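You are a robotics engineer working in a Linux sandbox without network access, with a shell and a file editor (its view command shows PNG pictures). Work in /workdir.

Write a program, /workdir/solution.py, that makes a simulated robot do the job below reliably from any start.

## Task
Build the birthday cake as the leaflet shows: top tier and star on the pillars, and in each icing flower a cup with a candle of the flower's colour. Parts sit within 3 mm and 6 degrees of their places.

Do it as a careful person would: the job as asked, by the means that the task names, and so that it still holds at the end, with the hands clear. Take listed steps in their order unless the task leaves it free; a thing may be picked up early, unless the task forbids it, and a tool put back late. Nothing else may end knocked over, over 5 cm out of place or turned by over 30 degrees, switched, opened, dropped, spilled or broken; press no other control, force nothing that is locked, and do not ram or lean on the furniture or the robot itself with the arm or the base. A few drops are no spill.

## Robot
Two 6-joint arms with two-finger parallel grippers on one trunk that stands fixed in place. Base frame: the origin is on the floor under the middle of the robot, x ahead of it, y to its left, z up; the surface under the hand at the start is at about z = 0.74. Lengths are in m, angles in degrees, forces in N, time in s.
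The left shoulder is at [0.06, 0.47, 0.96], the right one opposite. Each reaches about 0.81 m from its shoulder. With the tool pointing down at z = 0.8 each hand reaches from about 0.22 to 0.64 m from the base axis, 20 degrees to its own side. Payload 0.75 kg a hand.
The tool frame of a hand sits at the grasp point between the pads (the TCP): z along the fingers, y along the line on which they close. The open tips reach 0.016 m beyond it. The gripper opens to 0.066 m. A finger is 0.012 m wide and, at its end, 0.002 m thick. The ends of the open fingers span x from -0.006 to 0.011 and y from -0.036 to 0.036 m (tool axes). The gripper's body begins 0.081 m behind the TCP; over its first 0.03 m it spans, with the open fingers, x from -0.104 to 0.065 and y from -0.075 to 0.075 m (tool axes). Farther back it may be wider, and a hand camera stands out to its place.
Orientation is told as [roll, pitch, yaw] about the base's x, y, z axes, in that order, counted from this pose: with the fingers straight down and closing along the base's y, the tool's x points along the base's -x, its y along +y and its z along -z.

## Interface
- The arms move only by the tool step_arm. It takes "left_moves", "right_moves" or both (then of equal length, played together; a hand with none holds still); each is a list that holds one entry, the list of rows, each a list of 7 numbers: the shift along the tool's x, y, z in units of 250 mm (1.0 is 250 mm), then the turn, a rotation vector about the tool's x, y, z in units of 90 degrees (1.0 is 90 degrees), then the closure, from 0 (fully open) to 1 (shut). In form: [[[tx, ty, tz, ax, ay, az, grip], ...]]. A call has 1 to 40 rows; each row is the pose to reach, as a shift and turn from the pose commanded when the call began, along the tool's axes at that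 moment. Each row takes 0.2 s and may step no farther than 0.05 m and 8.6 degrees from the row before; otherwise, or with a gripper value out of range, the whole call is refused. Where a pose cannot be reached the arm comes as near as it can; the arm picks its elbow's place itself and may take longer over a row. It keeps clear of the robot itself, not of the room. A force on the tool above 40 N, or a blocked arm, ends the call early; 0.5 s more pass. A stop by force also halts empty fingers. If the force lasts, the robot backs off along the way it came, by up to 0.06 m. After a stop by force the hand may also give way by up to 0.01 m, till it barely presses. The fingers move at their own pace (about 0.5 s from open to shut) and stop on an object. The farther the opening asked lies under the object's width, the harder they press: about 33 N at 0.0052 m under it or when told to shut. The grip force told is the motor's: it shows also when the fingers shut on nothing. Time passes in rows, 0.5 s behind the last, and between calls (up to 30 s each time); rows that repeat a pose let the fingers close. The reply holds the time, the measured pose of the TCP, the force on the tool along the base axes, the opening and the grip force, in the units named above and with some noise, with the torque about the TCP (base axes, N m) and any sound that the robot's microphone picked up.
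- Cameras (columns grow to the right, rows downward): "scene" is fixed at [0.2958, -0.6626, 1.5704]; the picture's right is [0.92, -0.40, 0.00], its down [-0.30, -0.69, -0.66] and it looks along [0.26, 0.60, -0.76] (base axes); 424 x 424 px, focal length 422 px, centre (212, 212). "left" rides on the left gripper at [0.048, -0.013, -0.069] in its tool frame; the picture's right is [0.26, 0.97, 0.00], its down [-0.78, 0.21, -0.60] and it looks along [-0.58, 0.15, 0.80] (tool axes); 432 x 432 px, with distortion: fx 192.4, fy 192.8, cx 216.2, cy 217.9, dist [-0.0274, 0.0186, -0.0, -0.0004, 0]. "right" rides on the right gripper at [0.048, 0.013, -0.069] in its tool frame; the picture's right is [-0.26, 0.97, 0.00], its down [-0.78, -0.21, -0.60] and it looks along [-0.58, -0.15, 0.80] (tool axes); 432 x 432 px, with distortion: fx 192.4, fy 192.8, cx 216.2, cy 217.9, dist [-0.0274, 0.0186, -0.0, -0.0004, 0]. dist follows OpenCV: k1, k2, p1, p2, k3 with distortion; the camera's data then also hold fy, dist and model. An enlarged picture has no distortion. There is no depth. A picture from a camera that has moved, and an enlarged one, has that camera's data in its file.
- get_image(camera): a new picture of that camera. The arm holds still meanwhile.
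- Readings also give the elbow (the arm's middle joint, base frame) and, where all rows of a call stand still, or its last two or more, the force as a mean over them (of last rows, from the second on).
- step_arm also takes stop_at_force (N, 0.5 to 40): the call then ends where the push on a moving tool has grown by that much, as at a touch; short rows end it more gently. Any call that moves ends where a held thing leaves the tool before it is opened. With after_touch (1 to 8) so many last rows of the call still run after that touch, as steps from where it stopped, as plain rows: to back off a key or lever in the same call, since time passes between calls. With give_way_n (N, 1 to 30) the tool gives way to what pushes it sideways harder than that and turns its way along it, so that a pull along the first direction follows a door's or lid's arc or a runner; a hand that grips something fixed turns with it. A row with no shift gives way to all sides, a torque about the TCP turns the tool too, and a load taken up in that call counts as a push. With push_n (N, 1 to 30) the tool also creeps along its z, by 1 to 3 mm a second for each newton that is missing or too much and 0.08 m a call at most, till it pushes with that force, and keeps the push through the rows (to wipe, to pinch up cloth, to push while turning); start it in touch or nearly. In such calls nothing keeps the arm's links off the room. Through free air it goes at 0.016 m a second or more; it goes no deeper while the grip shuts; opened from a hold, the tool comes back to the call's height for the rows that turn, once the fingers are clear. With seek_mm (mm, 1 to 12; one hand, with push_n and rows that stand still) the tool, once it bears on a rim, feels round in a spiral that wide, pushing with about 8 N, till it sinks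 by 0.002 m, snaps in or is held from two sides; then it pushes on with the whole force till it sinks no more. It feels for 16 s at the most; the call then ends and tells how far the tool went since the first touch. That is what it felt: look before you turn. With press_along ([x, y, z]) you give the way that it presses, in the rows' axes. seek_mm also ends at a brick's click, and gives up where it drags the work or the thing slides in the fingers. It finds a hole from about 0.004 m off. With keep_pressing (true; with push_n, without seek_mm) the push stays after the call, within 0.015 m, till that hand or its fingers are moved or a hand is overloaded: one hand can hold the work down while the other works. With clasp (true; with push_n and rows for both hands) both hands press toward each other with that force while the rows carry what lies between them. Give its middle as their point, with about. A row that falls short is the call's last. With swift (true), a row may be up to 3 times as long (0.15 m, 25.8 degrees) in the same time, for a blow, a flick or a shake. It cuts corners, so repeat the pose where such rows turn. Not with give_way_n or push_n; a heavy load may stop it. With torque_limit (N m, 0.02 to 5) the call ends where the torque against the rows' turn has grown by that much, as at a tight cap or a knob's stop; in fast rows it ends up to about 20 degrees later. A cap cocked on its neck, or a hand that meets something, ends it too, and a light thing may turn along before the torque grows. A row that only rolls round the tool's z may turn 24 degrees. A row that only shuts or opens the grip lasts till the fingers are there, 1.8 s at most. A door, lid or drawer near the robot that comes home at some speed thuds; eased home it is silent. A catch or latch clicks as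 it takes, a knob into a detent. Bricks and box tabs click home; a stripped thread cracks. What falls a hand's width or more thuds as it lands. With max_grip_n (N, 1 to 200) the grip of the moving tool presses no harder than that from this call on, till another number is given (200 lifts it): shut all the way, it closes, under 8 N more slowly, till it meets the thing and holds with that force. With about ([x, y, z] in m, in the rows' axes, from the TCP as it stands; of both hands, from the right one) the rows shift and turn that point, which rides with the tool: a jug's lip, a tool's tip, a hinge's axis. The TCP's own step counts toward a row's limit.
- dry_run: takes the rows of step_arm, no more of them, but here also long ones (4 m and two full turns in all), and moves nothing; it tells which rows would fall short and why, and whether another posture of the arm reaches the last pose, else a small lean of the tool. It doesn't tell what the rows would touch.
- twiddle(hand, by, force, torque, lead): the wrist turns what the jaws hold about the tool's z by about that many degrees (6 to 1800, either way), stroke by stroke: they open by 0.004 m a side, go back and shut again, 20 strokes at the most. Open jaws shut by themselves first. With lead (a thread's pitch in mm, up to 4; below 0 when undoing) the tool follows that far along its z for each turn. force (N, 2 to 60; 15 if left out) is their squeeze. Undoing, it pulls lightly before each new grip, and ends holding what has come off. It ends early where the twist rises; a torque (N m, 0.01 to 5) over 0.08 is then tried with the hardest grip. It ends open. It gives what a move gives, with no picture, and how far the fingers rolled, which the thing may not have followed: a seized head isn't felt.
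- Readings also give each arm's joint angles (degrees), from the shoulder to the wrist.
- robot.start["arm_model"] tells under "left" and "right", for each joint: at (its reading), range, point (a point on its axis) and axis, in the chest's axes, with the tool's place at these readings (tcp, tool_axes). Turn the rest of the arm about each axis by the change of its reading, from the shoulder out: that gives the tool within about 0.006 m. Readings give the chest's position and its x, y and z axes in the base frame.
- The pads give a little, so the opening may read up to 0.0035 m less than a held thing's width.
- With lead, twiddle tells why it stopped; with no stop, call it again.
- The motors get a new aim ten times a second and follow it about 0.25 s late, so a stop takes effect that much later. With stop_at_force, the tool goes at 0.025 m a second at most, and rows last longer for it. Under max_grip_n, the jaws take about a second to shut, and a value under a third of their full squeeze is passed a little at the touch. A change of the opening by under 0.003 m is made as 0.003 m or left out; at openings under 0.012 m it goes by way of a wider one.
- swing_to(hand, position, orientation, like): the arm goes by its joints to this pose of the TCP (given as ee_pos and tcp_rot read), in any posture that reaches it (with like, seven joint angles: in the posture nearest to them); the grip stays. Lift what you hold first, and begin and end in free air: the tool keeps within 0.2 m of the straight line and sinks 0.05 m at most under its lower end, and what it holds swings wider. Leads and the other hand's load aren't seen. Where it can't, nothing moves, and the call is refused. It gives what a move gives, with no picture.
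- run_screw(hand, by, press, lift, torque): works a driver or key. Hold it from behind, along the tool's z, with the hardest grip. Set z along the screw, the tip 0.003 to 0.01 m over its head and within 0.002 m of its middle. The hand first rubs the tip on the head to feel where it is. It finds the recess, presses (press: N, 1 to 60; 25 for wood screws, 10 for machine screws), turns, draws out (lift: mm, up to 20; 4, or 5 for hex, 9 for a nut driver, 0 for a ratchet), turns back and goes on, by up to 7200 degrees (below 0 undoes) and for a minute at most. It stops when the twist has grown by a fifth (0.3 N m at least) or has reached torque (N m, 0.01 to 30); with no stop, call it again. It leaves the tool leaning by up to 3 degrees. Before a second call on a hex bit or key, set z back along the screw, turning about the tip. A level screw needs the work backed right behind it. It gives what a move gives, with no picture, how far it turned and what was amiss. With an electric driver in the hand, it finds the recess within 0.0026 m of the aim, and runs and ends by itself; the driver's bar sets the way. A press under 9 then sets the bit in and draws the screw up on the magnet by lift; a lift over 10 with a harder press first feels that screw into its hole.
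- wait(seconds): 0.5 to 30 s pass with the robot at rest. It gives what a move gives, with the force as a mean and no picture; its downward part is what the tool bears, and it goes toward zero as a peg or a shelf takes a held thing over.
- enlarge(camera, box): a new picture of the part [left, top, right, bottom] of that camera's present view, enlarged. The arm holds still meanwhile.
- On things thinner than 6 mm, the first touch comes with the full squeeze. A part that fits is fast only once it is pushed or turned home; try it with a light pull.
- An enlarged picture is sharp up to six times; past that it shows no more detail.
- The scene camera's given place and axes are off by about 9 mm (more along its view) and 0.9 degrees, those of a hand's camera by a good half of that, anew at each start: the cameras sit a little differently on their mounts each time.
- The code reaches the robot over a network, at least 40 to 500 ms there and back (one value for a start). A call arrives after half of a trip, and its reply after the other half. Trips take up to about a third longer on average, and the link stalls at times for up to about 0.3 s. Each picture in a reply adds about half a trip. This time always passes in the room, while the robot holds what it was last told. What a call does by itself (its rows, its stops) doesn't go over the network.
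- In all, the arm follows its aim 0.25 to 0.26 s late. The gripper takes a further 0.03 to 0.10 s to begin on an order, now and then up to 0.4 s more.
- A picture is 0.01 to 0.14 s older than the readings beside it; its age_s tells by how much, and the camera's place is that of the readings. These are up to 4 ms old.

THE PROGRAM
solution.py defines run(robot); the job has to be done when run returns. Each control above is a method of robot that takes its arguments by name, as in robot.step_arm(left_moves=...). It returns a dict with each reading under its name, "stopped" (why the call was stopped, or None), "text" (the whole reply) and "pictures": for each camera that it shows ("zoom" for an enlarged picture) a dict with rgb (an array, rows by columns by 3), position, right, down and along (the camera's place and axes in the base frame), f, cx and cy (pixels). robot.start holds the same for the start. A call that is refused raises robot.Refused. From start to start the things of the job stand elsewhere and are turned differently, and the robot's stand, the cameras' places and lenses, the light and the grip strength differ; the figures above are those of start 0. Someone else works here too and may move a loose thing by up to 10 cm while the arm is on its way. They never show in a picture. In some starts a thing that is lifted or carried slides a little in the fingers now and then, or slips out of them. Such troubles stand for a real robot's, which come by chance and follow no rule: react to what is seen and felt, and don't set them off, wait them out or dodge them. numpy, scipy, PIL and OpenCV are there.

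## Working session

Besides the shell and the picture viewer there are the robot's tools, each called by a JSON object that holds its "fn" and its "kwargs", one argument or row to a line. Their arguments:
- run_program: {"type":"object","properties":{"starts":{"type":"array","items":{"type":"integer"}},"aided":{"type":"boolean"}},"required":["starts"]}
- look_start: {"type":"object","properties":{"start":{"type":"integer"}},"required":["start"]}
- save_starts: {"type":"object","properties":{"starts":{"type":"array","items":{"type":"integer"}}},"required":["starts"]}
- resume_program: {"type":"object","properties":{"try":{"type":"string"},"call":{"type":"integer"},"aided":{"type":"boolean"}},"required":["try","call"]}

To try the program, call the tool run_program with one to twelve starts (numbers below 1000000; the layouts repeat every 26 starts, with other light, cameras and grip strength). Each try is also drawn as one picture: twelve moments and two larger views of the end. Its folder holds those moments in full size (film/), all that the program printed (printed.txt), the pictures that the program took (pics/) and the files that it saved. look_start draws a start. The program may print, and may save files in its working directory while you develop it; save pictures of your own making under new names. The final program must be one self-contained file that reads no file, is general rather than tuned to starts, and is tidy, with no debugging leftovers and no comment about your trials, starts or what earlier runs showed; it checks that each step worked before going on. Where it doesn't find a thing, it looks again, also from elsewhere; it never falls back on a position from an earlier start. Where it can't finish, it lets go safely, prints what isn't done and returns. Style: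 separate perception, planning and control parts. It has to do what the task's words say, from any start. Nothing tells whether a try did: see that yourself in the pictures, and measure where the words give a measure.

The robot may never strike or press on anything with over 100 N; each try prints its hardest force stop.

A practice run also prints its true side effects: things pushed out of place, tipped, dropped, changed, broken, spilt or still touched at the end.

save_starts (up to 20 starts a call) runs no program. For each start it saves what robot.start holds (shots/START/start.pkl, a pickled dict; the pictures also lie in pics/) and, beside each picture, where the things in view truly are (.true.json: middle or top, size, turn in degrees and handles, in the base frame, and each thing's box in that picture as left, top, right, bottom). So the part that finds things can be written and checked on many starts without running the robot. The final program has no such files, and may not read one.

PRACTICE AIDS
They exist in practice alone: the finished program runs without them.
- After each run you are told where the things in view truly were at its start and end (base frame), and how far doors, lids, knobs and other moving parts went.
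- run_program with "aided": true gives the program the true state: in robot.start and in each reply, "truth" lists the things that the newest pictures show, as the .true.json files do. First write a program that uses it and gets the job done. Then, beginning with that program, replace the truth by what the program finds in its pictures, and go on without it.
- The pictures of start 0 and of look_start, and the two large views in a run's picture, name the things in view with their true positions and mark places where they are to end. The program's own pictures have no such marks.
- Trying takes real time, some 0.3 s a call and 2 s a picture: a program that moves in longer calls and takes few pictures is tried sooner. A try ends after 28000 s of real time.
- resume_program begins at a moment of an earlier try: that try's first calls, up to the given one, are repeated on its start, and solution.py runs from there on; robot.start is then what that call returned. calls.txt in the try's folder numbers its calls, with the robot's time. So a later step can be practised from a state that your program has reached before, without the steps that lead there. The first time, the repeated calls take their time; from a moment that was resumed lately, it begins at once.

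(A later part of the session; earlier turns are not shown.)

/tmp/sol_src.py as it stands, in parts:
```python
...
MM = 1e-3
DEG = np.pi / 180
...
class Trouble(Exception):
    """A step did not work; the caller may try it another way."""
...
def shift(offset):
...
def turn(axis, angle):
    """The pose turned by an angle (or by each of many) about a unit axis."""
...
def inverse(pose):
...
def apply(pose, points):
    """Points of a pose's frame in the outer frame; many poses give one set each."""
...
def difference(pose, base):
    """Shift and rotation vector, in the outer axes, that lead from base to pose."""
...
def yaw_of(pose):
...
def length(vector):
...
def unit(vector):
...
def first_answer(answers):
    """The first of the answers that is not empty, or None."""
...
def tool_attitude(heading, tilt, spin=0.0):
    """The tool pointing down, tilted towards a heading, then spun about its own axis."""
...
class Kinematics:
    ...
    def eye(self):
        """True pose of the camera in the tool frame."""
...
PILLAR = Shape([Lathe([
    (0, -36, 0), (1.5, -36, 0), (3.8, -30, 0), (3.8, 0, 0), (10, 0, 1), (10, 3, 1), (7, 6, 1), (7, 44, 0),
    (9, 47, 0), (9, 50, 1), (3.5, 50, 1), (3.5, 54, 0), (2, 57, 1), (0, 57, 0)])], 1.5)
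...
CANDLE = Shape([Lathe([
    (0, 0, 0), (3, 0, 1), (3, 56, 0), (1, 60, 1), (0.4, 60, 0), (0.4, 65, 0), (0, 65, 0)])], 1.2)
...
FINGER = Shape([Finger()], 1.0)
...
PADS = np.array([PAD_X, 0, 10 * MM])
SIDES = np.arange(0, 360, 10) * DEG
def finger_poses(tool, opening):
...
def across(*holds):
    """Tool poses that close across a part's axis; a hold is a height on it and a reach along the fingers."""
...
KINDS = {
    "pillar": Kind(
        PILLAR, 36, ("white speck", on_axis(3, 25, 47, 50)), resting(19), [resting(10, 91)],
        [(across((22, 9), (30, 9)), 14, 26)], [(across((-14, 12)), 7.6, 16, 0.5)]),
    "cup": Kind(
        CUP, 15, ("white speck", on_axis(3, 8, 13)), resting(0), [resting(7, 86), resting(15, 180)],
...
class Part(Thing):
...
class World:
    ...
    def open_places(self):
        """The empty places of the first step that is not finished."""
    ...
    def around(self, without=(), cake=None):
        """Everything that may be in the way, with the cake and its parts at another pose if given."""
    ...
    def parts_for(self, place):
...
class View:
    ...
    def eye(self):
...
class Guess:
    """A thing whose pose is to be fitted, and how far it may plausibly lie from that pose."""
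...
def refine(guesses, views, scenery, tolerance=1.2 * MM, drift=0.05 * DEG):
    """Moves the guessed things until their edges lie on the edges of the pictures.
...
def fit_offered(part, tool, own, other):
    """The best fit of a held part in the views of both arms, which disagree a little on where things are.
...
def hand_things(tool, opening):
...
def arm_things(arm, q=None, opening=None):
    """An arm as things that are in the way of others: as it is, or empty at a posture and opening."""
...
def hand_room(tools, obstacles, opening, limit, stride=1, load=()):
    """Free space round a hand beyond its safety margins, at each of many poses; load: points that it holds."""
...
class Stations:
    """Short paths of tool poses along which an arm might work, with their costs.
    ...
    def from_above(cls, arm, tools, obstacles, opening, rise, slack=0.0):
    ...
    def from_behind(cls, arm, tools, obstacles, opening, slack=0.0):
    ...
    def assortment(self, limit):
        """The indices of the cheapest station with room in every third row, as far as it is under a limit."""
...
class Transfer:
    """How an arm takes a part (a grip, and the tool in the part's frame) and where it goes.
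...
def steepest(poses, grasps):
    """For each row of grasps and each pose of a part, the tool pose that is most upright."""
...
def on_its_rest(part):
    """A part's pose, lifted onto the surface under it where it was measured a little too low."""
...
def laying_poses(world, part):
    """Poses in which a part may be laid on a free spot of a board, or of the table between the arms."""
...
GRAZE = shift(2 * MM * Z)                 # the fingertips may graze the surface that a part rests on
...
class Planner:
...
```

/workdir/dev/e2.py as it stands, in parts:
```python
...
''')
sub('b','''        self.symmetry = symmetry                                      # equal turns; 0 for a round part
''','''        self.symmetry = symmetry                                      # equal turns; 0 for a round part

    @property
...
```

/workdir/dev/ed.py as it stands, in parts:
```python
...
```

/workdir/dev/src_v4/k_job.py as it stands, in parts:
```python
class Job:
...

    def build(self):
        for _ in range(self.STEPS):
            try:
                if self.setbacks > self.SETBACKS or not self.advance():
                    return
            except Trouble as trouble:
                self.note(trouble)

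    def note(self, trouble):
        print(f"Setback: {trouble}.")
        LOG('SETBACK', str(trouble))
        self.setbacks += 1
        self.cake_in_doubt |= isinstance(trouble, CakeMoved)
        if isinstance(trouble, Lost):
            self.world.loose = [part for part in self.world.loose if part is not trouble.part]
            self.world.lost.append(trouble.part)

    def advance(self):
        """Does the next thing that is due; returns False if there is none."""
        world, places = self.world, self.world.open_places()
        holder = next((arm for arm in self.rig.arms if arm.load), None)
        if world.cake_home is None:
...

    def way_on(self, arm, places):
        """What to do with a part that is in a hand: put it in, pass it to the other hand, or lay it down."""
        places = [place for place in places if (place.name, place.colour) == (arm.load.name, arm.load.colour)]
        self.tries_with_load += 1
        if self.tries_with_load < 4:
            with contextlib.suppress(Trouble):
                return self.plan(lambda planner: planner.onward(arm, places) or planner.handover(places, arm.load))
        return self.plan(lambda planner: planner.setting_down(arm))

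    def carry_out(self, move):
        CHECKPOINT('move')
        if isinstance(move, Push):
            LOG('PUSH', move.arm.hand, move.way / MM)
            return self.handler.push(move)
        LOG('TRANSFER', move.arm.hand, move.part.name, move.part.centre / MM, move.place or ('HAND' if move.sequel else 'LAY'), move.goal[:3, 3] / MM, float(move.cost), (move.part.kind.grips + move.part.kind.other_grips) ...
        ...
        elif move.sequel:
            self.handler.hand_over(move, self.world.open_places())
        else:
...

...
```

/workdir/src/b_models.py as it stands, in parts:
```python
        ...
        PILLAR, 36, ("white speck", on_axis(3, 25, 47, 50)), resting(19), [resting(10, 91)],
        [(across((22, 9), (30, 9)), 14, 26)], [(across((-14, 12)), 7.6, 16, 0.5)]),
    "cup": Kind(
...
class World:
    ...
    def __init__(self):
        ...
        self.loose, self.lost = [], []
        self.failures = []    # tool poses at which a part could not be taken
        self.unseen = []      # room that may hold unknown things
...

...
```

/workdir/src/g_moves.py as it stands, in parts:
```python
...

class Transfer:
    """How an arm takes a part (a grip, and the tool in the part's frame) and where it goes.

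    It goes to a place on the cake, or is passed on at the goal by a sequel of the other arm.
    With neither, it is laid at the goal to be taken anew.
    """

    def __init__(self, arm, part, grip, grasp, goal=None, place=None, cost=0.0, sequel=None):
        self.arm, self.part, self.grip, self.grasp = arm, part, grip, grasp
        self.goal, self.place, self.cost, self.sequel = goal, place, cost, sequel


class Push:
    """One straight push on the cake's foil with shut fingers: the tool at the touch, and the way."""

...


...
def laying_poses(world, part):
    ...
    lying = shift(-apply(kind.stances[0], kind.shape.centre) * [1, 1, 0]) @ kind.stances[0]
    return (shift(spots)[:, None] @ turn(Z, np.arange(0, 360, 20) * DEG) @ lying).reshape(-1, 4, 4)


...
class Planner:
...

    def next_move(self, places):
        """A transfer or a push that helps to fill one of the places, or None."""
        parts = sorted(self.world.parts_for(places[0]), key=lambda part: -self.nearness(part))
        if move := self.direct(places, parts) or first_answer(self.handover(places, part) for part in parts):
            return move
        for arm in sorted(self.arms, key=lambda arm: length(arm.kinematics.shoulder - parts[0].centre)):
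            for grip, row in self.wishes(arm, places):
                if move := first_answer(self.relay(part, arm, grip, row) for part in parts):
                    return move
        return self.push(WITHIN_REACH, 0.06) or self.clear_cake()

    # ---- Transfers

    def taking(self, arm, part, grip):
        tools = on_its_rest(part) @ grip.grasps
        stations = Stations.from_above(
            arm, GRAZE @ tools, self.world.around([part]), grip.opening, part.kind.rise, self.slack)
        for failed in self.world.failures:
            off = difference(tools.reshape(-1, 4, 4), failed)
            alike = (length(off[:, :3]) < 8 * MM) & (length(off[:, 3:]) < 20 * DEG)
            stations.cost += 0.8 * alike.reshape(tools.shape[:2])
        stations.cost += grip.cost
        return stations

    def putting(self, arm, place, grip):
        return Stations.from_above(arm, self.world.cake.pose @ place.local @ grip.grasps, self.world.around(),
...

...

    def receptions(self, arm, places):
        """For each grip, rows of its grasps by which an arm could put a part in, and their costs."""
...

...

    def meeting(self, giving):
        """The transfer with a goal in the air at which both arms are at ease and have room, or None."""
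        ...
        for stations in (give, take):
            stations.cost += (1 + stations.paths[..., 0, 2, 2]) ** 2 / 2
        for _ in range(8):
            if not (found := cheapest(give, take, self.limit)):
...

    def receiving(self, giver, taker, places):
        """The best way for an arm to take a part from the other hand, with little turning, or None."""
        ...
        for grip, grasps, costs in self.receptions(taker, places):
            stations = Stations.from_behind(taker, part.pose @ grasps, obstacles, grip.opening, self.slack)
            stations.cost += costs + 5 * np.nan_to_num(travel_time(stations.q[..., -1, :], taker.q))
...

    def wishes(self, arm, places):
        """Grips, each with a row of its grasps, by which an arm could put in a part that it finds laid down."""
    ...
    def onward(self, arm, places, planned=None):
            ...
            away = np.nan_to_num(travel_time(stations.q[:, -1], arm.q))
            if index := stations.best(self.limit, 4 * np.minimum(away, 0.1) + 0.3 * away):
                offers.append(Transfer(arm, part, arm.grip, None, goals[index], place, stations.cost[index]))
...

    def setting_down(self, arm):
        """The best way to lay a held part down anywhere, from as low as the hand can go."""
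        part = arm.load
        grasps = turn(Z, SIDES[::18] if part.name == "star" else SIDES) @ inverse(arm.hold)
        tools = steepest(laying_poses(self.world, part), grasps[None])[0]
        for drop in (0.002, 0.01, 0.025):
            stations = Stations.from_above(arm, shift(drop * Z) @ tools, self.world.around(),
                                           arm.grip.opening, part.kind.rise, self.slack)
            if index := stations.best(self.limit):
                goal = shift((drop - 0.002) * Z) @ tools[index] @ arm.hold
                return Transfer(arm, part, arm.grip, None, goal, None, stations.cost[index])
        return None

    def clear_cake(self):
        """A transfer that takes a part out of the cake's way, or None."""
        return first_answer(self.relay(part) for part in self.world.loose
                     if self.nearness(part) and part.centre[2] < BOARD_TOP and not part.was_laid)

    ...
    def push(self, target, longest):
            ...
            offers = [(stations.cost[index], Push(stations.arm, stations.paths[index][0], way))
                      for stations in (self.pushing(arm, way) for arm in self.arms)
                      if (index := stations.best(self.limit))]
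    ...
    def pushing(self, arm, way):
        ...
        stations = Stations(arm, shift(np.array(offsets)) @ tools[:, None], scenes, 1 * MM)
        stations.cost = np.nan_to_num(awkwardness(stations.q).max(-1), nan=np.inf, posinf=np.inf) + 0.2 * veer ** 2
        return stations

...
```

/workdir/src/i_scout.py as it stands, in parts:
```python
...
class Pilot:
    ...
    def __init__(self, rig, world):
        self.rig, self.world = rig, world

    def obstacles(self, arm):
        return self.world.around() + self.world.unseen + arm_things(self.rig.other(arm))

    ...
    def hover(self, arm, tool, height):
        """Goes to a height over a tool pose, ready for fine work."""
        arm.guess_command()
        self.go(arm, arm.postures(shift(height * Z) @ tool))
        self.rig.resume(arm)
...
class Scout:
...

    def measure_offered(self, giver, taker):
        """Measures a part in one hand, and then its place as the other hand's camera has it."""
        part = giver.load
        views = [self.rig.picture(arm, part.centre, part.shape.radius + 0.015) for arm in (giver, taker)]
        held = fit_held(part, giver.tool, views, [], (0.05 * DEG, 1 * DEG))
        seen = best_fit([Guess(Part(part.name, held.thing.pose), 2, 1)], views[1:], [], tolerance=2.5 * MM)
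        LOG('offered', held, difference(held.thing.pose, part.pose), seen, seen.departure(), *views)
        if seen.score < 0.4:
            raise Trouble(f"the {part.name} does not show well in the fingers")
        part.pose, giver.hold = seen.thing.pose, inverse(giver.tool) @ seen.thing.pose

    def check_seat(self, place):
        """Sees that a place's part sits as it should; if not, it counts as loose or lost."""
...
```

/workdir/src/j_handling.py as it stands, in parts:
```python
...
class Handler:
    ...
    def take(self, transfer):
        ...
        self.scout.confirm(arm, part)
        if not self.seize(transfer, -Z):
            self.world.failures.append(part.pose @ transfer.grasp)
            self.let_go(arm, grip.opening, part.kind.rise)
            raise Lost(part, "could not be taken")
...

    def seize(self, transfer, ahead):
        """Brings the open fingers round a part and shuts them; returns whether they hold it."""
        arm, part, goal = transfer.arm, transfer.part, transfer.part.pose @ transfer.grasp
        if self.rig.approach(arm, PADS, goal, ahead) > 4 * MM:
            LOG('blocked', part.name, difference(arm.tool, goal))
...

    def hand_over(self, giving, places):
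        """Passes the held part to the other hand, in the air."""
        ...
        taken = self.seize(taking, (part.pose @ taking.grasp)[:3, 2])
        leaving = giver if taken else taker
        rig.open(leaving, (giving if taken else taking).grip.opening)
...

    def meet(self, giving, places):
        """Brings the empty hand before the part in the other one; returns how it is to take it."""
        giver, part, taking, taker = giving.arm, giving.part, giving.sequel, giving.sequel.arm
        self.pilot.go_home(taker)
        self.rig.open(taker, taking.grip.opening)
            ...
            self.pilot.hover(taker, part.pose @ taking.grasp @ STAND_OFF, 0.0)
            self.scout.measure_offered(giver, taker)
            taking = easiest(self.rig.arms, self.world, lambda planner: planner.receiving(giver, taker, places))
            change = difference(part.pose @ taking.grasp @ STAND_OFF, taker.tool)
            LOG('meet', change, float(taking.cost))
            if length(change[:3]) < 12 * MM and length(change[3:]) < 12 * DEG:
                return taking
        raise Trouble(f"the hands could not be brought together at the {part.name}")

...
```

View /workdir/pics/o.png

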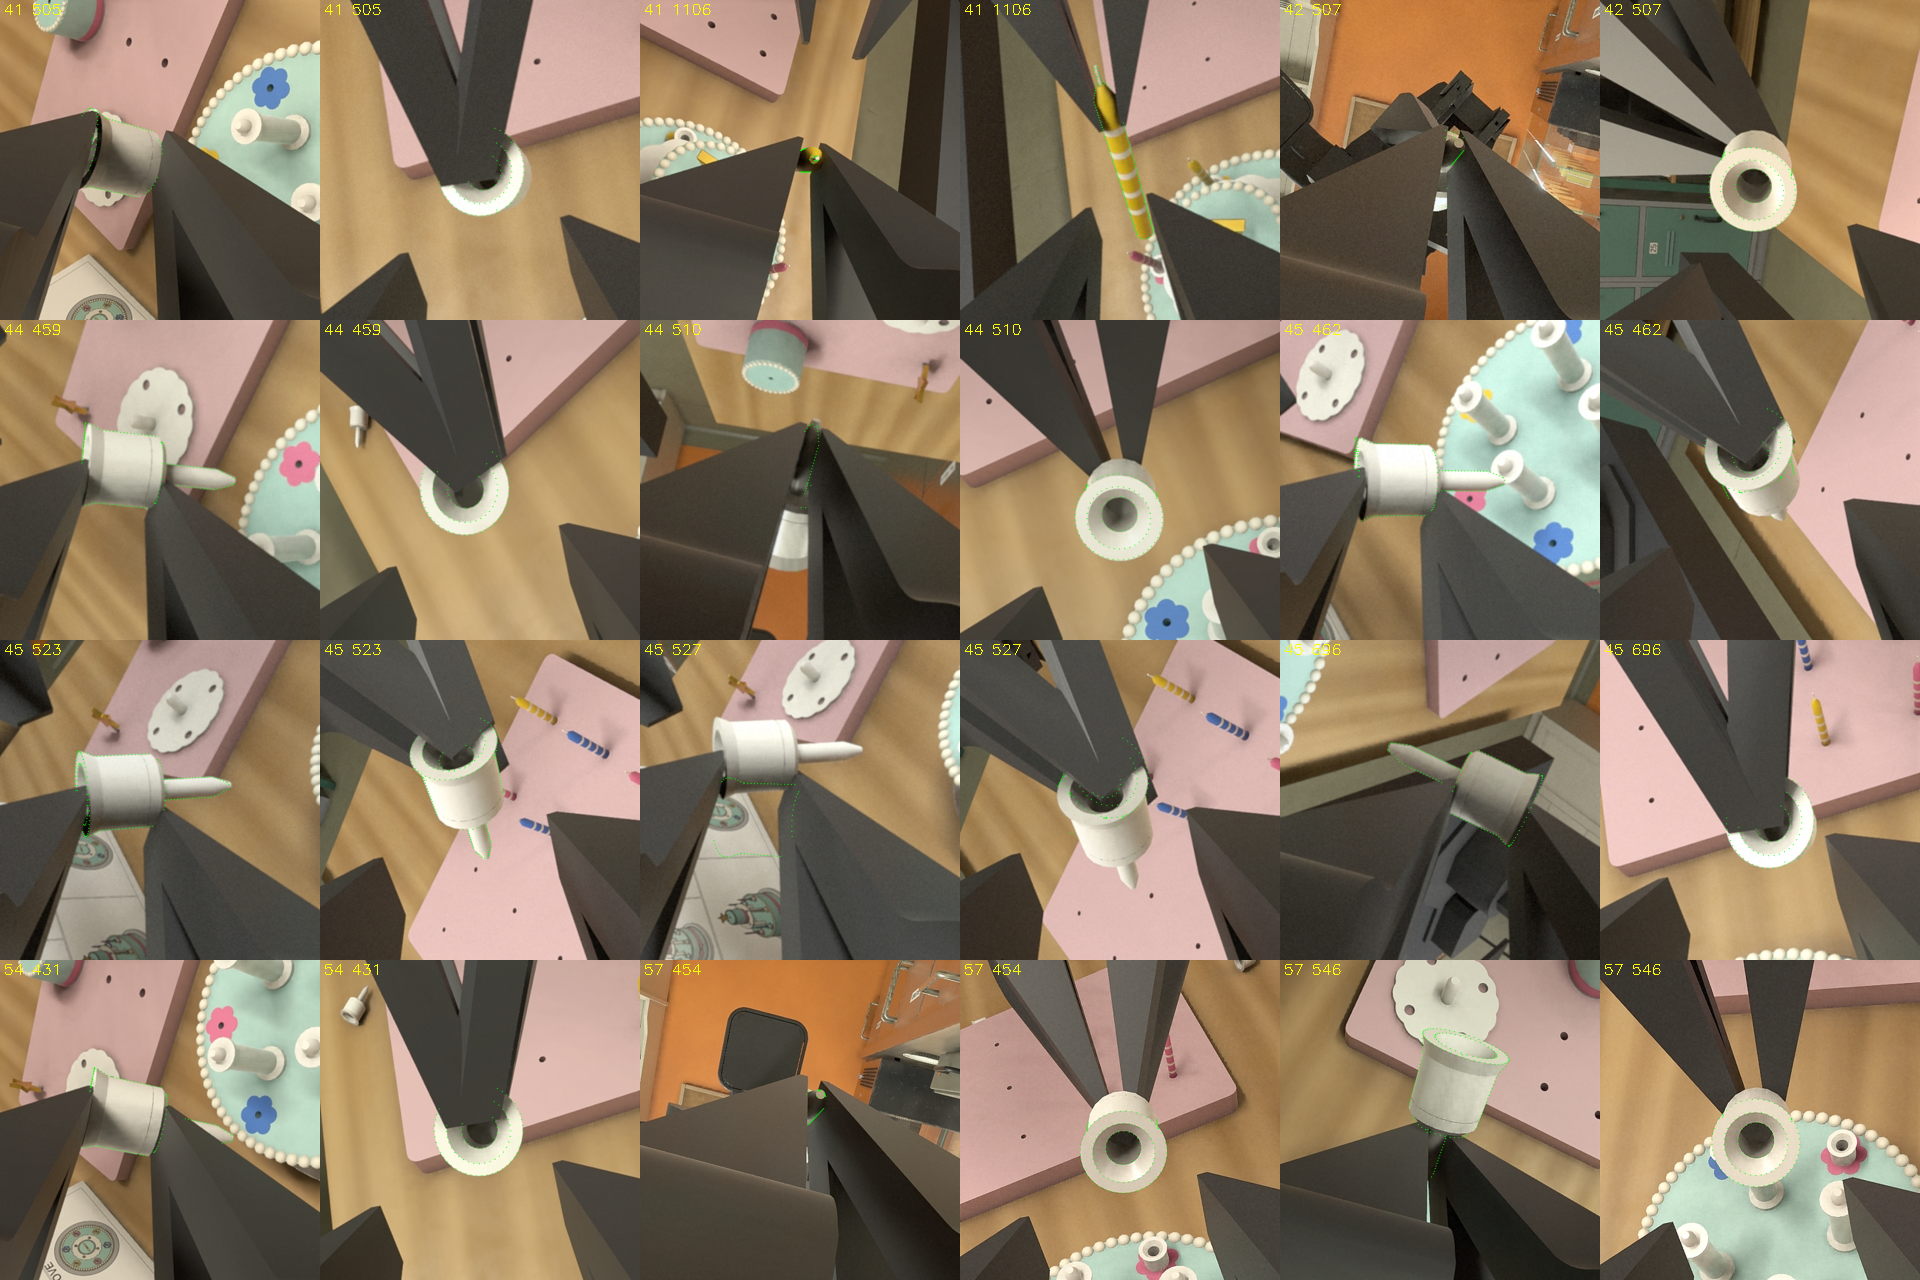

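```bash
cd /workdir/dev; cat > e4.py <<'EOF'
from ed import *
between('i','    def measure_offered(self','    def check_seat','''    def measure_offered(self, giver, taker):
        """Measures a part in one hand; returns the shift to where the other arm has it."""
        part = giver.load
        views = [self.rig.picture(arm, part.centre, part.shape.radius + 0.015) for arm in (giver, taker)]
        guess, mismatch = fit_offered(part, giver.tool, *views)
        LOG('offered', guess, difference(guess.thing.pose, part.pose), mismatch / MM, *views, extra=[guess.thing])
        if guess.score < 0.6:
            raise Trouble(f"the {part.name} does not show well in the fingers")
        part.pose, giver.hold = guess.thing.pose, inverse(giver.tool) @ guess.thing.pose
        return mismatch

''')
between('j','    def seize(self','        if self.rig.approach(arm, PADS, goal, ahead)','''    def seize(self, transfer, pose, ahead):
        """Brings the open fingers round a part at a pose and shuts them; returns whether they hold it."""
        arm, part, goal = transfer.arm, transfer.part, pose @ transfer.grasp
''')
sub('j','''        if not self.seize(transfer, -Z):
            self.world.failures.append(part.pose @ transfer.grasp)
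''','''        if not self.seize(transfer, part.pose, -Z):
''')
between('j','    def hand_over(self','        leaving = giver','''    def hand_over(self, giving):
        """Passes the held part to the other hand, in the air."""
        rig, giver, part = self.rig, giving.arm, giving.part
        taking, pose = self.meet(giving)
        taker = taking.arm
        rig.open(taker, taking.grip.opening)
        taken = self.seize(taking, pose, (pose @ taking.grasp)[:3, 2])
''')
between('j','    def meet(self','        self.pilot.go_home(taker)','''    def meet(self, giving):
        """Brings the empty hand before the part in the other one; returns how and where it is to take it."""
        giver, part, taking, taker = giving.arm, giving.part, giving.sequel, giving.sequel.arm
''')
sub('j','''            self.scout.measure_offered(giver, taker)
            taking = easiest(self.rig.arms, self.world, lambda planner: planner.receiving(giver, taker, places))
''','''            mismatch = self.scout.measure_offered(giver, taker)
            taking = easiest(self.rig.arms, self.world, lambda planner: planner.receiving(giving))
''')
sub('j','''                return taking
''','''                return taking, shift(mismatch) @ part.pose
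''')
# planner
between('g','class Transfer:','class Push:','''class Transfer:
    """How an arm takes a part (a grip, and the tool in the part's frame) and where it goes.

    It goes to a place on the cake, or is passed on at the goal by a sequel of the other arm,
    which may have places to put it in. With neither, it is laid at the goal to be taken anew.
    """

    def __init__(self, arm, part, grip, grasp, goal=None, place=None, cost=0.0):
        self.arm, self.part, self.grip, self.grasp = arm, part, grip, grasp
        self.goal, self.place, self.cost = goal, place, cost
        self.sequel, self.places_ahead = None, []


''')
between('g','    def next_move(self','    def putting(','''    def next_move(self, places):
        """A transfer or a push that helps to fill one of the places, or None."""
        parts = sorted(self.world.parts_for(places[0]), key=lambda part: -self.nearness(part))
        return (self.direct(places, parts) or first_answer(self.handover(places, part) for part in parts)
                or self.roundabout(places, parts) or self.push(WITHIN_REACH, 0.06) or self.clear_cake())

    def wary(self, stations):
        """The stations, made dearer where they are like poses at which something has failed."""
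        for failed in self.world.failures:
            near = length(stations.paths[..., :3, 3] - failed[:3, 3]) < 12 * MM
            near[near] = (stations.paths[near][:, :3, :3] * failed[:3, :3]).sum((1, 2)) > 1 + 2 * np.cos(20 * DEG)
            stations.cost += 0.6 * near.any(-1)
        return stations

    # ---- Transfers

    def taking(self, arm, part, grip):
        stations = Stations.from_above(arm, GRAZE @ on_its_rest(part) @ grip.grasps, self.world.around([part]),
                                       grip.opening, part.kind.rise, self.slack)
        stations.cost += grip.cost
        return self.wary(stations)

''')
between('g','    def receptions(self','    def meeting(','''    def receptions(self, arm, kind, places):
        """For each grip, rows of its grasps by which an arm could put a part in, if any, and their costs."""
        for grip in kind.grips:
            costs = np.where(np.arange(len(grip.grasps)) % 3 | len(places), np.inf, grip.cost)
            for putting in (self.putting(arm, place, grip) for place in places):
                for index in putting.assortment(self.limit):
                    costs[index[0]] = min(costs[index[0]], putting.cost[index] + grip.cost)
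            if np.isfinite(costs).any():
                yield grip, grip.grasps[np.isfinite(costs)], costs[np.isfinite(costs), None]

    def handover(self, places, part):
        """A good way to pass a part through the air to an arm that can put it in one of the places, or None.

        Without places, any grasp of the other arm will do.
        """
        offers = []
        for giver, taker in itertools.permutations(self.arms):
            for grip, grasps, costs in self.receptions(taker, part.kind, places):
                for offer in self.holds(giver, part):
                    fingers = hand_things(offer.grasp, offer.grip.opening)
                    spare = hand_room(grasps[:, ::3], fingers, grip.opening, 6 * MM, 3)
                    total = costs + np.where(spare > 2 * MM, (1 - spare / (6 * MM)) ** 2, np.inf)
                    best = np.unravel_index(total.argmin(), total.shape)
                    offer.cost += total[best]
                    offer.sequel, offer.places_ahead = Transfer(taker, part, grip, grasps[:, ::3][best]), places
                    offers.append(offer)
        offers = sorted((offer for offer in offers if offer.cost < self.limit), key=lambda offer: offer.cost)
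        return first_answer(self.meeting(offer) for offer in offers[:12])

''')
sub('g','''            stations.cost += (1 + stations.paths[..., 0, 2, 2]) ** 2 / 2
''','''            self.wary(stations).cost += (1 + stations.paths[..., 0, 2, 2]) ** 2 / 2
''')
between('g','    def receiving(self','            stations = Stations.from_behind(taker','''    def receiving(self, giving):
        """The best way for an arm to take a part from the other hand, with little turning, or None."""
        giver, taker, part, offers = giving.arm, giving.sequel.arm, giving.part, []
        obstacles = (self.world.around() + arm_things(giver, giver.q, giver.opening)
                     + hand_things(giver.tool, giver.grip.opening))
        for grip, grasps, costs in self.receptions(taker, part.kind, giving.places_ahead):
''')
sub('g','''    def wishes(self''','''    def roundabout(self, places, parts):
        """A way to lay one of the parts where an arm can take it and put it in, or None."""
        arms = sorted(self.arms, key=lambda arm: length(arm.kinematics.shoulder - parts[0].centre))
        return first_answer(self.relay(part, arm, grip, row) for arm in arms if not parts[0].kind.rolls
                            for grip, row in self.wishes(arm, places) for part in parts)

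    def wishes(self''')
sub('g','''            if index := stations.best(self.limit, 4 * np''','''            if index := self.wary(stations).best(self.limit, 4 * np''')
between('g','    def setting_down(self','    def clear_cake','''    def setting_down(self, arm):
        """The best way to lay a held part down anywhere: as it rests, or else with the hand upright."""
        part, poses = arm.load, laying_poses(self.world, arm.load)
        grasps = turn(Z, SIDES[::18] if part.name == "star" else SIDES) @ inverse(arm.hold)
        upright = shift(poses[:, :3, 3]) @ tool_attitude(yaw_of(poses), 0.0)
        fingers = apply(np.array(finger_poses(np.eye(4), arm.grip.opening)), FINGER.corners)
        carried = np.vstack([apply(arm.hold, part.shape.corners), *fingers])
        surfaces = apply(poses, part.shape.corners)[..., 2].min(1)
        for tools in (steepest(poses, grasps[None])[0], upright):
            tools = shift(np.outer(surfaces - apply(tools, carried)[..., 2].min(1), Z)) @ tools
            stations = Stations.from_above(arm, GRAZE @ tools, self.world.around(),
                                           arm.grip.opening, part.kind.rise, self.slack)
            if index := self.wary(stations).best(self.limit):
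                return Transfer(arm, part, arm.grip, None, tools[index] @ arm.hold, None, stations.cost[index])
        return None

''')
sub('g','''                      for stations in (self.pushing(arm, way) for arm in self.arms)''','''                      for stations in (self.pushing(arm, way) for arm in self.arms if not arm.load)''')
sub('g','''posinf=np.inf) + 0.2 * veer ** 2
        return stations''','''posinf=np.inf) + 0.2 * veer ** 2
        return self.wary(stations)''')
sub('g','''    return (shift(spots)[:, None] @ turn(Z, np.arange(0, 360, 20) * DEG) @ lying).reshape(-1, 4, 4)''','''    yaws = [-15, 0, 15, 165, 180, 195] if kind.rolls else range(0, 360, 20)    # not towards the table's edge
    return (shift(spots)[:, None] @ turn(Z, np.radians(yaws)) @ lying).reshape(-1, 4, 4)''')
sub('b','''        self.symmetry = symmetry                                      # equal turns; 0 for a round part
''','''        self.symmetry = symmetry                                      # equal turns; 0 for a round part
        self.rolls = shape in (PILLAR, CANDLE)                        # far, once it is laid down
''')
sub('b','''[(across((-14, 12)), 7.6, 16, 0.5)]),''','''[(across((-14, 12)), 7.6, 16, 0.5), (across((42, 13)), 14, 26, 0.3)]),''')
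sub('b','''# tool poses at which a part could not be taken''','''# tool poses at which some work has failed''')
# pilot and job
sub('i','''        self.rig, self.world = rig, world

    def obstacles''','''        self.rig, self.world = rig, world
        self.site = None    # the tool pose of the latest fine work

    def obstacles''')
sub('i','''        arm.guess_command()
        self.go(arm, arm.postures(shift(height''','''        self.site = tool
        arm.guess_command()
        self.go(arm, arm.postures(shift(height''')
between('k','    def build(self','    def advance(','''    def build(self):
        for _ in range(self.STEPS):
            self.pilot.site = None
            try:
                if self.setbacks > self.SETBACKS or not self.advance():
                    return
            except (Trouble, np.linalg.LinAlgError) as trouble:
                self.note(trouble)

    def note(self, trouble):
        print(f"Setback: {trouble}.")
        LOG('SETBACK', str(trouble))
        self.setbacks += 1
        self.cake_in_doubt |= isinstance(trouble, CakeMoved)
        if self.pilot.site is not None:
            self.world.failures.append(self.pilot.site)
        if isinstance(trouble, Lost):
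            self.world.loose = [part for part in self.world.loose if part is not trouble.part]
            self.world.lost.append(trouble.part)

''')
between('k','    def way_on(self','    def carry_out','''    def way_on(self, arm, places):
        """What to do with a part in a hand: put it in, pass it on, fetch the cake nearer, or lay it down."""
        part = arm.load
        places = [place for place in places if (place.name, place.colour) == (part.name, part.colour)]
        questions = [lambda planner: planner.onward(arm, places) or planner.handover(places, part),
                     lambda planner: planner.push(WITHIN_REACH, 0.06),
                     lambda planner: part.kind.rolls and planner.handover([], part)]
        self.tries_with_load += 1
        for question in questions if places and self.tries_with_load < (9 if part.kind.rolls else 5) else ():
            with contextlib.suppress(Trouble):
                return self.plan(question)
        return self.plan(lambda planner: planner.setting_down(arm))

''')
sub('k','self.handler.hand_over(move, self.world.open_places())','self.handler.hand_over(move)')
EOF
python3 e4.py; cat sim.py; grep -a -h " inspect " ../runs/030_start4[123]/full.txt ../runs/030_start54/full.txt | cut -d' ' -f3- | cut -c1-60 | paste - - - | cut -c1-200; ./lg.sh 030 45 1164 1260 | cut -c1-200
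```

```text
from lib import *
import multiprocessing,traceback
def sim(k):
    job=world(k); W=job.world; arms=job.rig.arms; out=f'{k} ({W.cake.pose[0,3]:.2f},{W.cake.pose[1,3]:.2f}): '; t=time.process_time(); n=0
    def push(m): W.move_cake(shift(m.way)@W.cake.pose); return f' <{m.arm.hand[0]}{bearing(m.way)/DEG:.0f},{length(m.way)*100:.0f}>'
    try:
        for step in W.steps:
            out+=' '+step[0].name[:3]+':'
            while (P:=[p for p in step if not p.part]):
                n+=1; assert n<50
                t1=time.process_time(); m=easiest(arms,W,lambda p:p.next_move(P)); dt=time.process_time()-t1
                if isinstance(m,Push): out+=push(m)
                elif m.sequel:
                    T=m.sequel; a=T.arm; a.load,a.grip,a.hold=m.part,T.grip,inverse(T.grasp); W.loose.remove(m.part); q0=a.q; m.part.pose=m.goal; a.q=a.postures(m.goal@T.grasp)
                    o=easiest(arms,W,lambda p:p.onward(a,P)); a.load=None; a.q=q0
                    out+=f' H{m.arm.hand[0]}({m.cost:.1f}>{o.cost:.1f})'; m.part.pose=o.goal; o.place.part=m.part
                elif m.place: out+=f' {m.arm.hand[0]}{m.cost:.1f}'+('e' if m.grip is not m.part.kind.grips[0] else ''); m.part.pose=m.goal; m.place.part=m.part; W.loose.remove(m.part)
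                else: out+=f' {"T" if m.goal[2,3]<.755 else "B"}{(m.part.kind.grips+m.part.kind.other_grips).index(m.grip)}({m.cost:.1f})'; m.part.pose=m.goal; m.part.was_laid=True
                if dt>6: out+=f'[{dt:.0f}s]'
        while length(W.cake.pose[:3,3]-W.cake_home)>.02:
            n+=1; assert n<70
            out+=push(easiest(arms,W,lambda p:p.push(W.cake_home,.09)))
    except Exception: out+=' FAIL '+traceback.format_exc()[-300:]; open(f'/tmp/fail{k}.pkl','wb').write(dumps(job))
    print(out,f'| {n} moves {time.process_time()-t:.0f}s',flush=True)
if __name__=='__main__':
    with multiprocessing.Pool(2) as p: p.map(sim,[int(a) for a in sys.argv[1:]] or worlds(),1)
pillar [0.61/379] 0.5 -0.3 -0.3; 0.29	pillar [0.62/268] 0.2 1.0 -1.4; 2.54	pillar [0.56/319] -0.5 0.1 -0.1; 0.36
pillar [0.81/306] 0.4 -0.4 -0.3; 0.17	cup [0.71/248] 0.5 -0.5 -0.4; 0.84	cup [0.84/216] 0.1 0.2 -0.8; 1.24
cup [0.64/286] -0.3 0.2 -0.8; 0.67	cup [0.82/316] -0.2 0.5 -0.6; 0.11	cup [0.64/274] 0.2 -0.5 -0.7; 0.91
cup [0.74/131] 0.1 -0.3 -0.4; 0.43	plate [0.90/747] 0.6 0.1 -0.1; 0.20	tier [0.89/729] 0.7 -0.6 0.0; 0.13
star [0.81/731] -0.1 -0.9 0.2; 4.33	pink candle [0.82/329] 0.6 -0.0 -0.1; 0.20	pink candle [0.88/440] -0.2 0.4 -0.3; 0.45
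blue candle [0.81/338] 0.2 0.7 -0.7; 0.19	blue candle [0.76/359] -0.1 -5.0 0.3; 4.74	yellow candle [0.78/270] -1.8 -0.4 -1.3; 2.09
yellow candle [0.67/179] -1.3 -4.5 -0.4; 4.31	pillar [0.58/248] 0.2 1.2 -1.3; 1.44	pillar [0.71/356] -0.3 0.6 0.0; 0.64
pillar [0.61/298] -0.6 0.3 0.0; 0.16	pillar [0.74/294] -0.3 0.3 -0.3; 0.46	cup [0.84/239] 0.4 -0.6 -0.9; 0.80
cup [0.63/260] -0.1 0.0 -0.4; 0.48	cup [0.89/225] 0.0 0.4 -0.8; 0.67	cup [0.73/208] -0.6 0.4 -0.8; 0.47
cup [0.84/258] -0.4 0.7 -0.7; 0.38	cup [0.80/275] 0.4 -0.1 -0.7; 1.12	plate [0.90/776] 0.2 -0.3 -0.1; 0.11
tier [0.86/747] -0.5 -0.9 -0.1; 0.17	star [0.79/606] -0.7 -1.1 0.0; 4.63	pink candle [0.90/257] 0.1 -0.2 -0.5; 0.39
pink candle [0.79/313] -0.2 1.0 -0.0; 0.24	blue candle [0.79/420] -0.4 -0.1 -0.1; 0.50	blue candle [0.82/268] 0.1 -1.4 -2.1; 0.86
yellow candle [0.87/281] 0.4 0.6 -0.5; 0.20	yellow candle [0.84/304] -0.2 -0.5 -0.2; 0.59	pillar [0.46/345] -0.7 -0.2 -0.1; 0.79
pillar [0.88/386] -0.6 -0.4 -0.3; 0.27	pillar [0.55/290] 0.4 -0.8 -2.7; 0.64	pillar [0.71/142] 0.2 0.7 -1.0; 0.27
cup [0.85/245] -0.0 -0.0 -0.3; 0.26	cup [0.82/433] 0.1 0.2 -0.8; 0.59	cup [0.89/222] -0.3 -0.6 -0.7; 0.44
cup [0.72/241] 0.2 -0.0 -0.1; 1.10	cup [0.91/215] -0.1 0.2 -0.4; 0.57	cup [0.44/160] 1.3 0.9 -0.5; 2.97
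plate [0.91/768] 0.4 -0.7 -0.1; 0.17	tier [0.87/752] -0.3 -1.5 -0.1; 0.34	star [0.76/600] 0.2 -1.2 -0.0; 3.74
pink candle [0.81/195] -0.9 -0.7 -2.0; 6.85	pink candle [0.42/447] -2.0 0.7 2.3; 3.26	blue candle [0.86/469] 0.0 0.2 -0.2; 0.26
blue candle [0.85/253] -1.6 1.1 -0.5; 7.23	yellow candle [0.90/309] -0.3 -0.5 -0.4; 0.13	yellow candle [0.62/265] -0.9 -2.5 -0.9; 0.72
pillar [0.74/293] 1.2 -1.2 -2.1; 4.01	pillar [0.30/185] -1.2 0.9 -1.0; 2.58	pillar [0.58/260] 0.1 -0.2 -0.0; 0.08126
pillar [0.63/404] 0.6 -0.0 -0.1; 0.17	cup [0.87/212] 0.3 -0.5 -0.3; 0.24	cup [0.78/279] 0.6 -0.5 -1.4; 0.74
cup [0.81/333] -0.4 -0.1 -0.4; 0.72	cup [0.50/50] 0.6 0.3 -1.9; 0.81	cup [0.57/174] 0.2 0.2 0.8; 0.80
cup [0.89/124] -0.1 0.2 -0.5; 0.56	plate [0.90/780] 0.8 0.8 0.1; 0.13	tier [0.90/731] 0.4 0.2 0.2; 0.13
star [0.84/709] 1.2 0.2 0.4; 3.55	pink candle [0.87/340] -0.1 -0.1 -0.1; 0.19	pink candle [0.77/117] 1.2 3.5 0.1; 3.67
blue candle [0.83/377] 0.2 -0.8 -0.3; 0.70	blue candle [0.74/348] -0.9 1.2 -0.2; 1.24	yellow candle [0.81/321] -0.1 -0.1 0.1; 0.25
yellow candle [0.87/148] -0.5 0.0 -0.2; 1.00		
1164 measure [0.82/169] -0.1 0 -0.2 / -0.2 -0.5 0; [0.65/63] 0.2 0 0 / 0 0 -0.4; [0.75/127] -0.2 -0.1 -0.1 / 0.2 -0.2 0;
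1164 slid 9.6 -7.5 -1.7 / -1.4 -3.1 0.1;
1164 SETBACK no move was found that has room
@1164 1164 TRANSFER right candle 394.6 -180.9 887.7; LAY 283.8 68.1 751.0; 0.28 1
1176 laid 0 -0.6 -0.9 / 0.7 0 -0.4;
1179 confirm [0.85/142] 3.4 -0.2 -5.6 / 0.5 0.3 -0.6;
@1179 1179 TRANSFER left candle 303.3 39.2 744.8; HAND 351.5 -39.4 1014.9; 0.62 2
1186 confirm [0.92/159] 0.5 0.5 -3.6 / -1.6 -0.9 -0.5;
1194 gripped candle -1.1 -2.9 2.4 / -0.5 0.2 0; 0.0047
1203 offered [0.88/178] -3.1 -0.3 2.1 / 0.7 0.5 1.2; [0.86/100] 2.1 -1.6 0.2 / 0 0 0;
1203 meet -3.6 -6.1 21.1 / -0.5 -23.7 -5.3; 0.95
1207 offered [0.89/164] 1.0 -0.6 -0.8 / -0.5 -0.2 -0.8; [0.90/83] -0.6 -0.5 1.3 / 0.1 0.2 0.5;
1207 meet -0.1 -2.2 -0.8 / -0.8 0.1 -0.3; 0.27
1215 gripped candle -0.1 0.2 -0.3 / -0.1 -0.3 0; 0.0047
@1218 1218 TRANSFER right candle 351.3 -73.7 1031.9; yellow candle 385.0 -173.2 825.1; 0.09361 0
1225 measure [0.79/175] -0.3 -0.2 -1.7 / -1.2 -3.7 0; [0.68/69] 0 0.1 -0.1 / 0 0 -0.1; [0.67/118] -0.1 0.2 -0.1 / 0.1 -0.1 0;
1225 slid 2.8 -1.3 -4.2 / -1.9 -5.9 0;
1229 measure [0.79/168] -0.4 0 -1.7 / -1.2 -3.5 0.2; [0.64/71] 0.2 0.1 0 / 0 0 -0.1; [0.77/119] 0.1 0 0 / 0.1 -0.1 0;
1229 slid 6.4 -1.1 -2.4 / -1.6 -7.1 0.3;
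1233 measure [0.76/180] 0 0 0 / 0 0 0; [0.65/62] 0 0.1 0.1 / 0 0 0.1; [0.74/125] 0.4 0.1 -0.1 / 0 -0.1 0;
1233 slid 1.6 0.1 0.1 / -0.1 -0.9 0;
1233 aligned 1.7 0.4 -0.8 / 0.1 -0.8 -0.2;
1241 in -0.85 0.2 0.1 -0.9 / 0.2 -0.8 -0.6;
1245 measure [0.24/176] -2.0 0.4 0.7 / -0.6 1.0 0; [0.73/84] -0.3 0.1 0 / 0 0 0.3; [0.60/131] 0 -0.2 0.3 / 0.2 0 0;
1250 measure [0.29/149] -0.6 -1.1 -0.8 / 0 -2.1 0; [0.90/84] 0.4 -0.4 -0.1 / 0 0 0.1; [0.67/119] 0.3 -0.5 0.2 / -0.1 0.2 0;
1256 measure [0.30/301] -0.4 -0.5 0.2 / -1.0 -5.5 0; [0.69/117] -0.2 0.1 0.1 / 0 0 0; [0.66/234] -0.2 0.4 -0.2 / 0 0.2 0;
1256 SETBACK a candle is not seen in its place
```

```bash
cd /workdir/dev; python3 show.py 030:45 c1222-1246 4 420
```

```text
(no output)
```

View /workdir/pics/o.png

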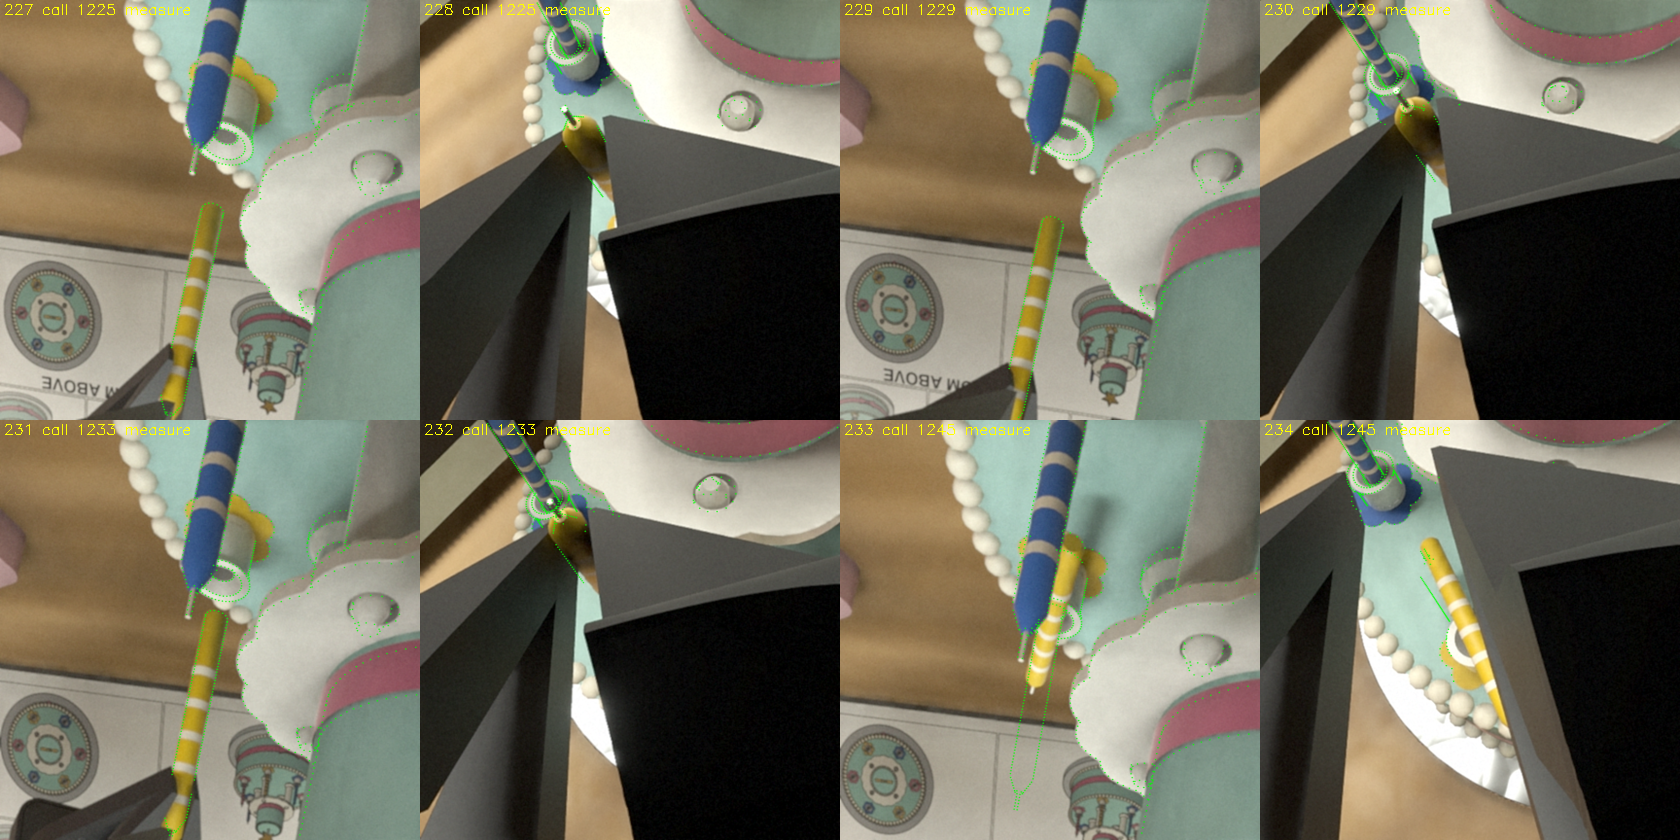

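```bash
cd /workdir/dev; cat > t50.py <<'EOF'
from t32 import *
import multiprocessing
def job(c):
    s,n,V,th=c; part=th[-1]
    hands=[tool_of(V[0],i) for i in (0,1)]; i=int(np.argmin([length(T[:3,3]-part.centre) for T in hands])); T=hands[i]
    if length(apply(T,PADS)-part.centre)>.04 or part.name not in KINDS or part.pose[2,3]<.835 : return
    foot=apply(part.pose,part.shape.corners[:,2].min()*Z)
    g=Guess(Part(part.name,part.pose),(5,.5,5),(.7,15,.7),T[:3,:3],apply(T,PADS)); refine([g],V,th[:-1],.3*MM)
    J=np.c_[np.eye(3),-np.cross(np.eye(3),foot-apply(T,PADS))][:2]; C=np.linalg.inv(g.information+g.stiffness)
    sig=np.sqrt(np.linalg.eigvalsh(J@C@J.T).max()); sight=unit((V[1-i].eye-foot)*[1,1,0])
    return s,n,part.name,sig/MM,abs(sight@T[:3,1]),np.sqrt(T[:3,1]@C[3:,3:]@T[:3,1])/DEG,g.score
def run(s):
    d=rdir(30,s); r=rec(d); M=[(n,loads(b)) for n,t,b in r['marks'] if t=='view']; M=[(n,m) for n,m in M if m[0]=='measure']
    al={int(l.split()[0]) for l in open(d+'/full.txt',errors='ignore') if ' aligned ' in l[:14]}
    return [job((s,n,[unslim(v1,d),unslim(v2,d)],th)) for (n,(_,v1,th)),(_,(_,v2,_)) in zip(M[::2],M[1::2]) if n in al]
if __name__=='__main__':
    with multiprocessing.Pool(2) as p: R=[x for l in p.map(run,[41,42,43,44,45,54]) for x in l if x]
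    for name in KINDS:
        A=sorted([x for x in R if x[2]==name],key=lambda x:-x[3])
        print(name,len(A),' '.join(f'{x[0]}/{x[1]}:{x[3]:.2f},{x[4]:.1f},{x[5]:.1f}' for x in A[:14]),'median',np.median([x[3] for x in A]).round(2))
EOF
OMP_NUM_THREADS=1 python3 t50.py
```

```text
pillar 27 42/201:0.28,0.7,0.2 41/193:0.22,0.8,0.1 41/206:0.21,0.3,0.1 45/278:0.21,1.0,0.1 45/320:0.20,1.0,0.1 43/336:0.20,0.0,0.2 43/243:0.20,0.1,0.2 45/191:0.19,1.0,0.1 43/197:0.18,1.0,0.1 45/234:0.17,1.0,0.1 42/332:0.17,0.8,0.1 54/237:0.17,0.8,0.1 42/248:0.16,0.8,0.1 54/296:0.16,0.9,0.1 median 0.16
cup 43 44/650:0.29,1.0,0.3 44/592:0.29,0.3,0.5 41/399:0.27,0.5,0.5 54/459:0.26,0.6,0.4 41/391:0.26,0.5,0.4 41/431:0.25,1.0,0.2 42/600:0.25,1.0,0.2 44/538:0.24,0.7,0.3 45/717:0.24,0.3,0.4 43/542:0.24,0.9,0.3 45/553:0.24,0.0,0.5 43/530:0.24,0.8,0.3 42/417:0.23,0.9,0.2 41/532:0.23,0.8,0.3 median 0.21
plate 6 45/758:0.08,0.8,0.1 44/826:0.07,0.9,0.1 42/736:0.05,1.0,0.1 43/812:0.05,1.0,0.1 54/986:0.04,0.5,0.1 41/726:0.04,0.1,0.1 median 0.05
tier 7 41/765:0.11,0.9,0.1 43/851:0.10,1.0,0.1 43/862:0.10,1.0,0.1 44/864:0.09,0.2,0.1 54/1032:0.08,0.9,0.1 42/773:0.08,1.0,0.1 45/796:0.08,1.0,0.1 median 0.09
star 7 43/900:0.29,1.0,0.1 45/836:0.28,1.0,0.1 44/922:0.20,0.6,0.2 44/910:0.20,0.6,0.2 54/1073:0.09,0.8,0.1 41/806:0.08,1.0,0.1 42/815:0.08,1.0,0.1 median 0.2
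candle 40 43/1000:0.64,0.2,1.3 42/1035:0.54,0.2,0.6 45/1233:0.52,0.3,0.6 43/1036:0.39,0.2,0.5 43/1045:0.38,0.2,0.5 41/1064:0.32,0.2,0.3 43/1161:0.31,0.4,0.3 45/916:0.31,0.4,0.3 45/1061:0.29,0.1,0.3 54/1221:0.27,0.8,0.2 41/1019:0.27,1.0,0.1 44/1214:0.26,0.4,0.3 41/1028:0.26,1.0,0.1 41/1130:0.23,0.6,0.2 median 0.19
```

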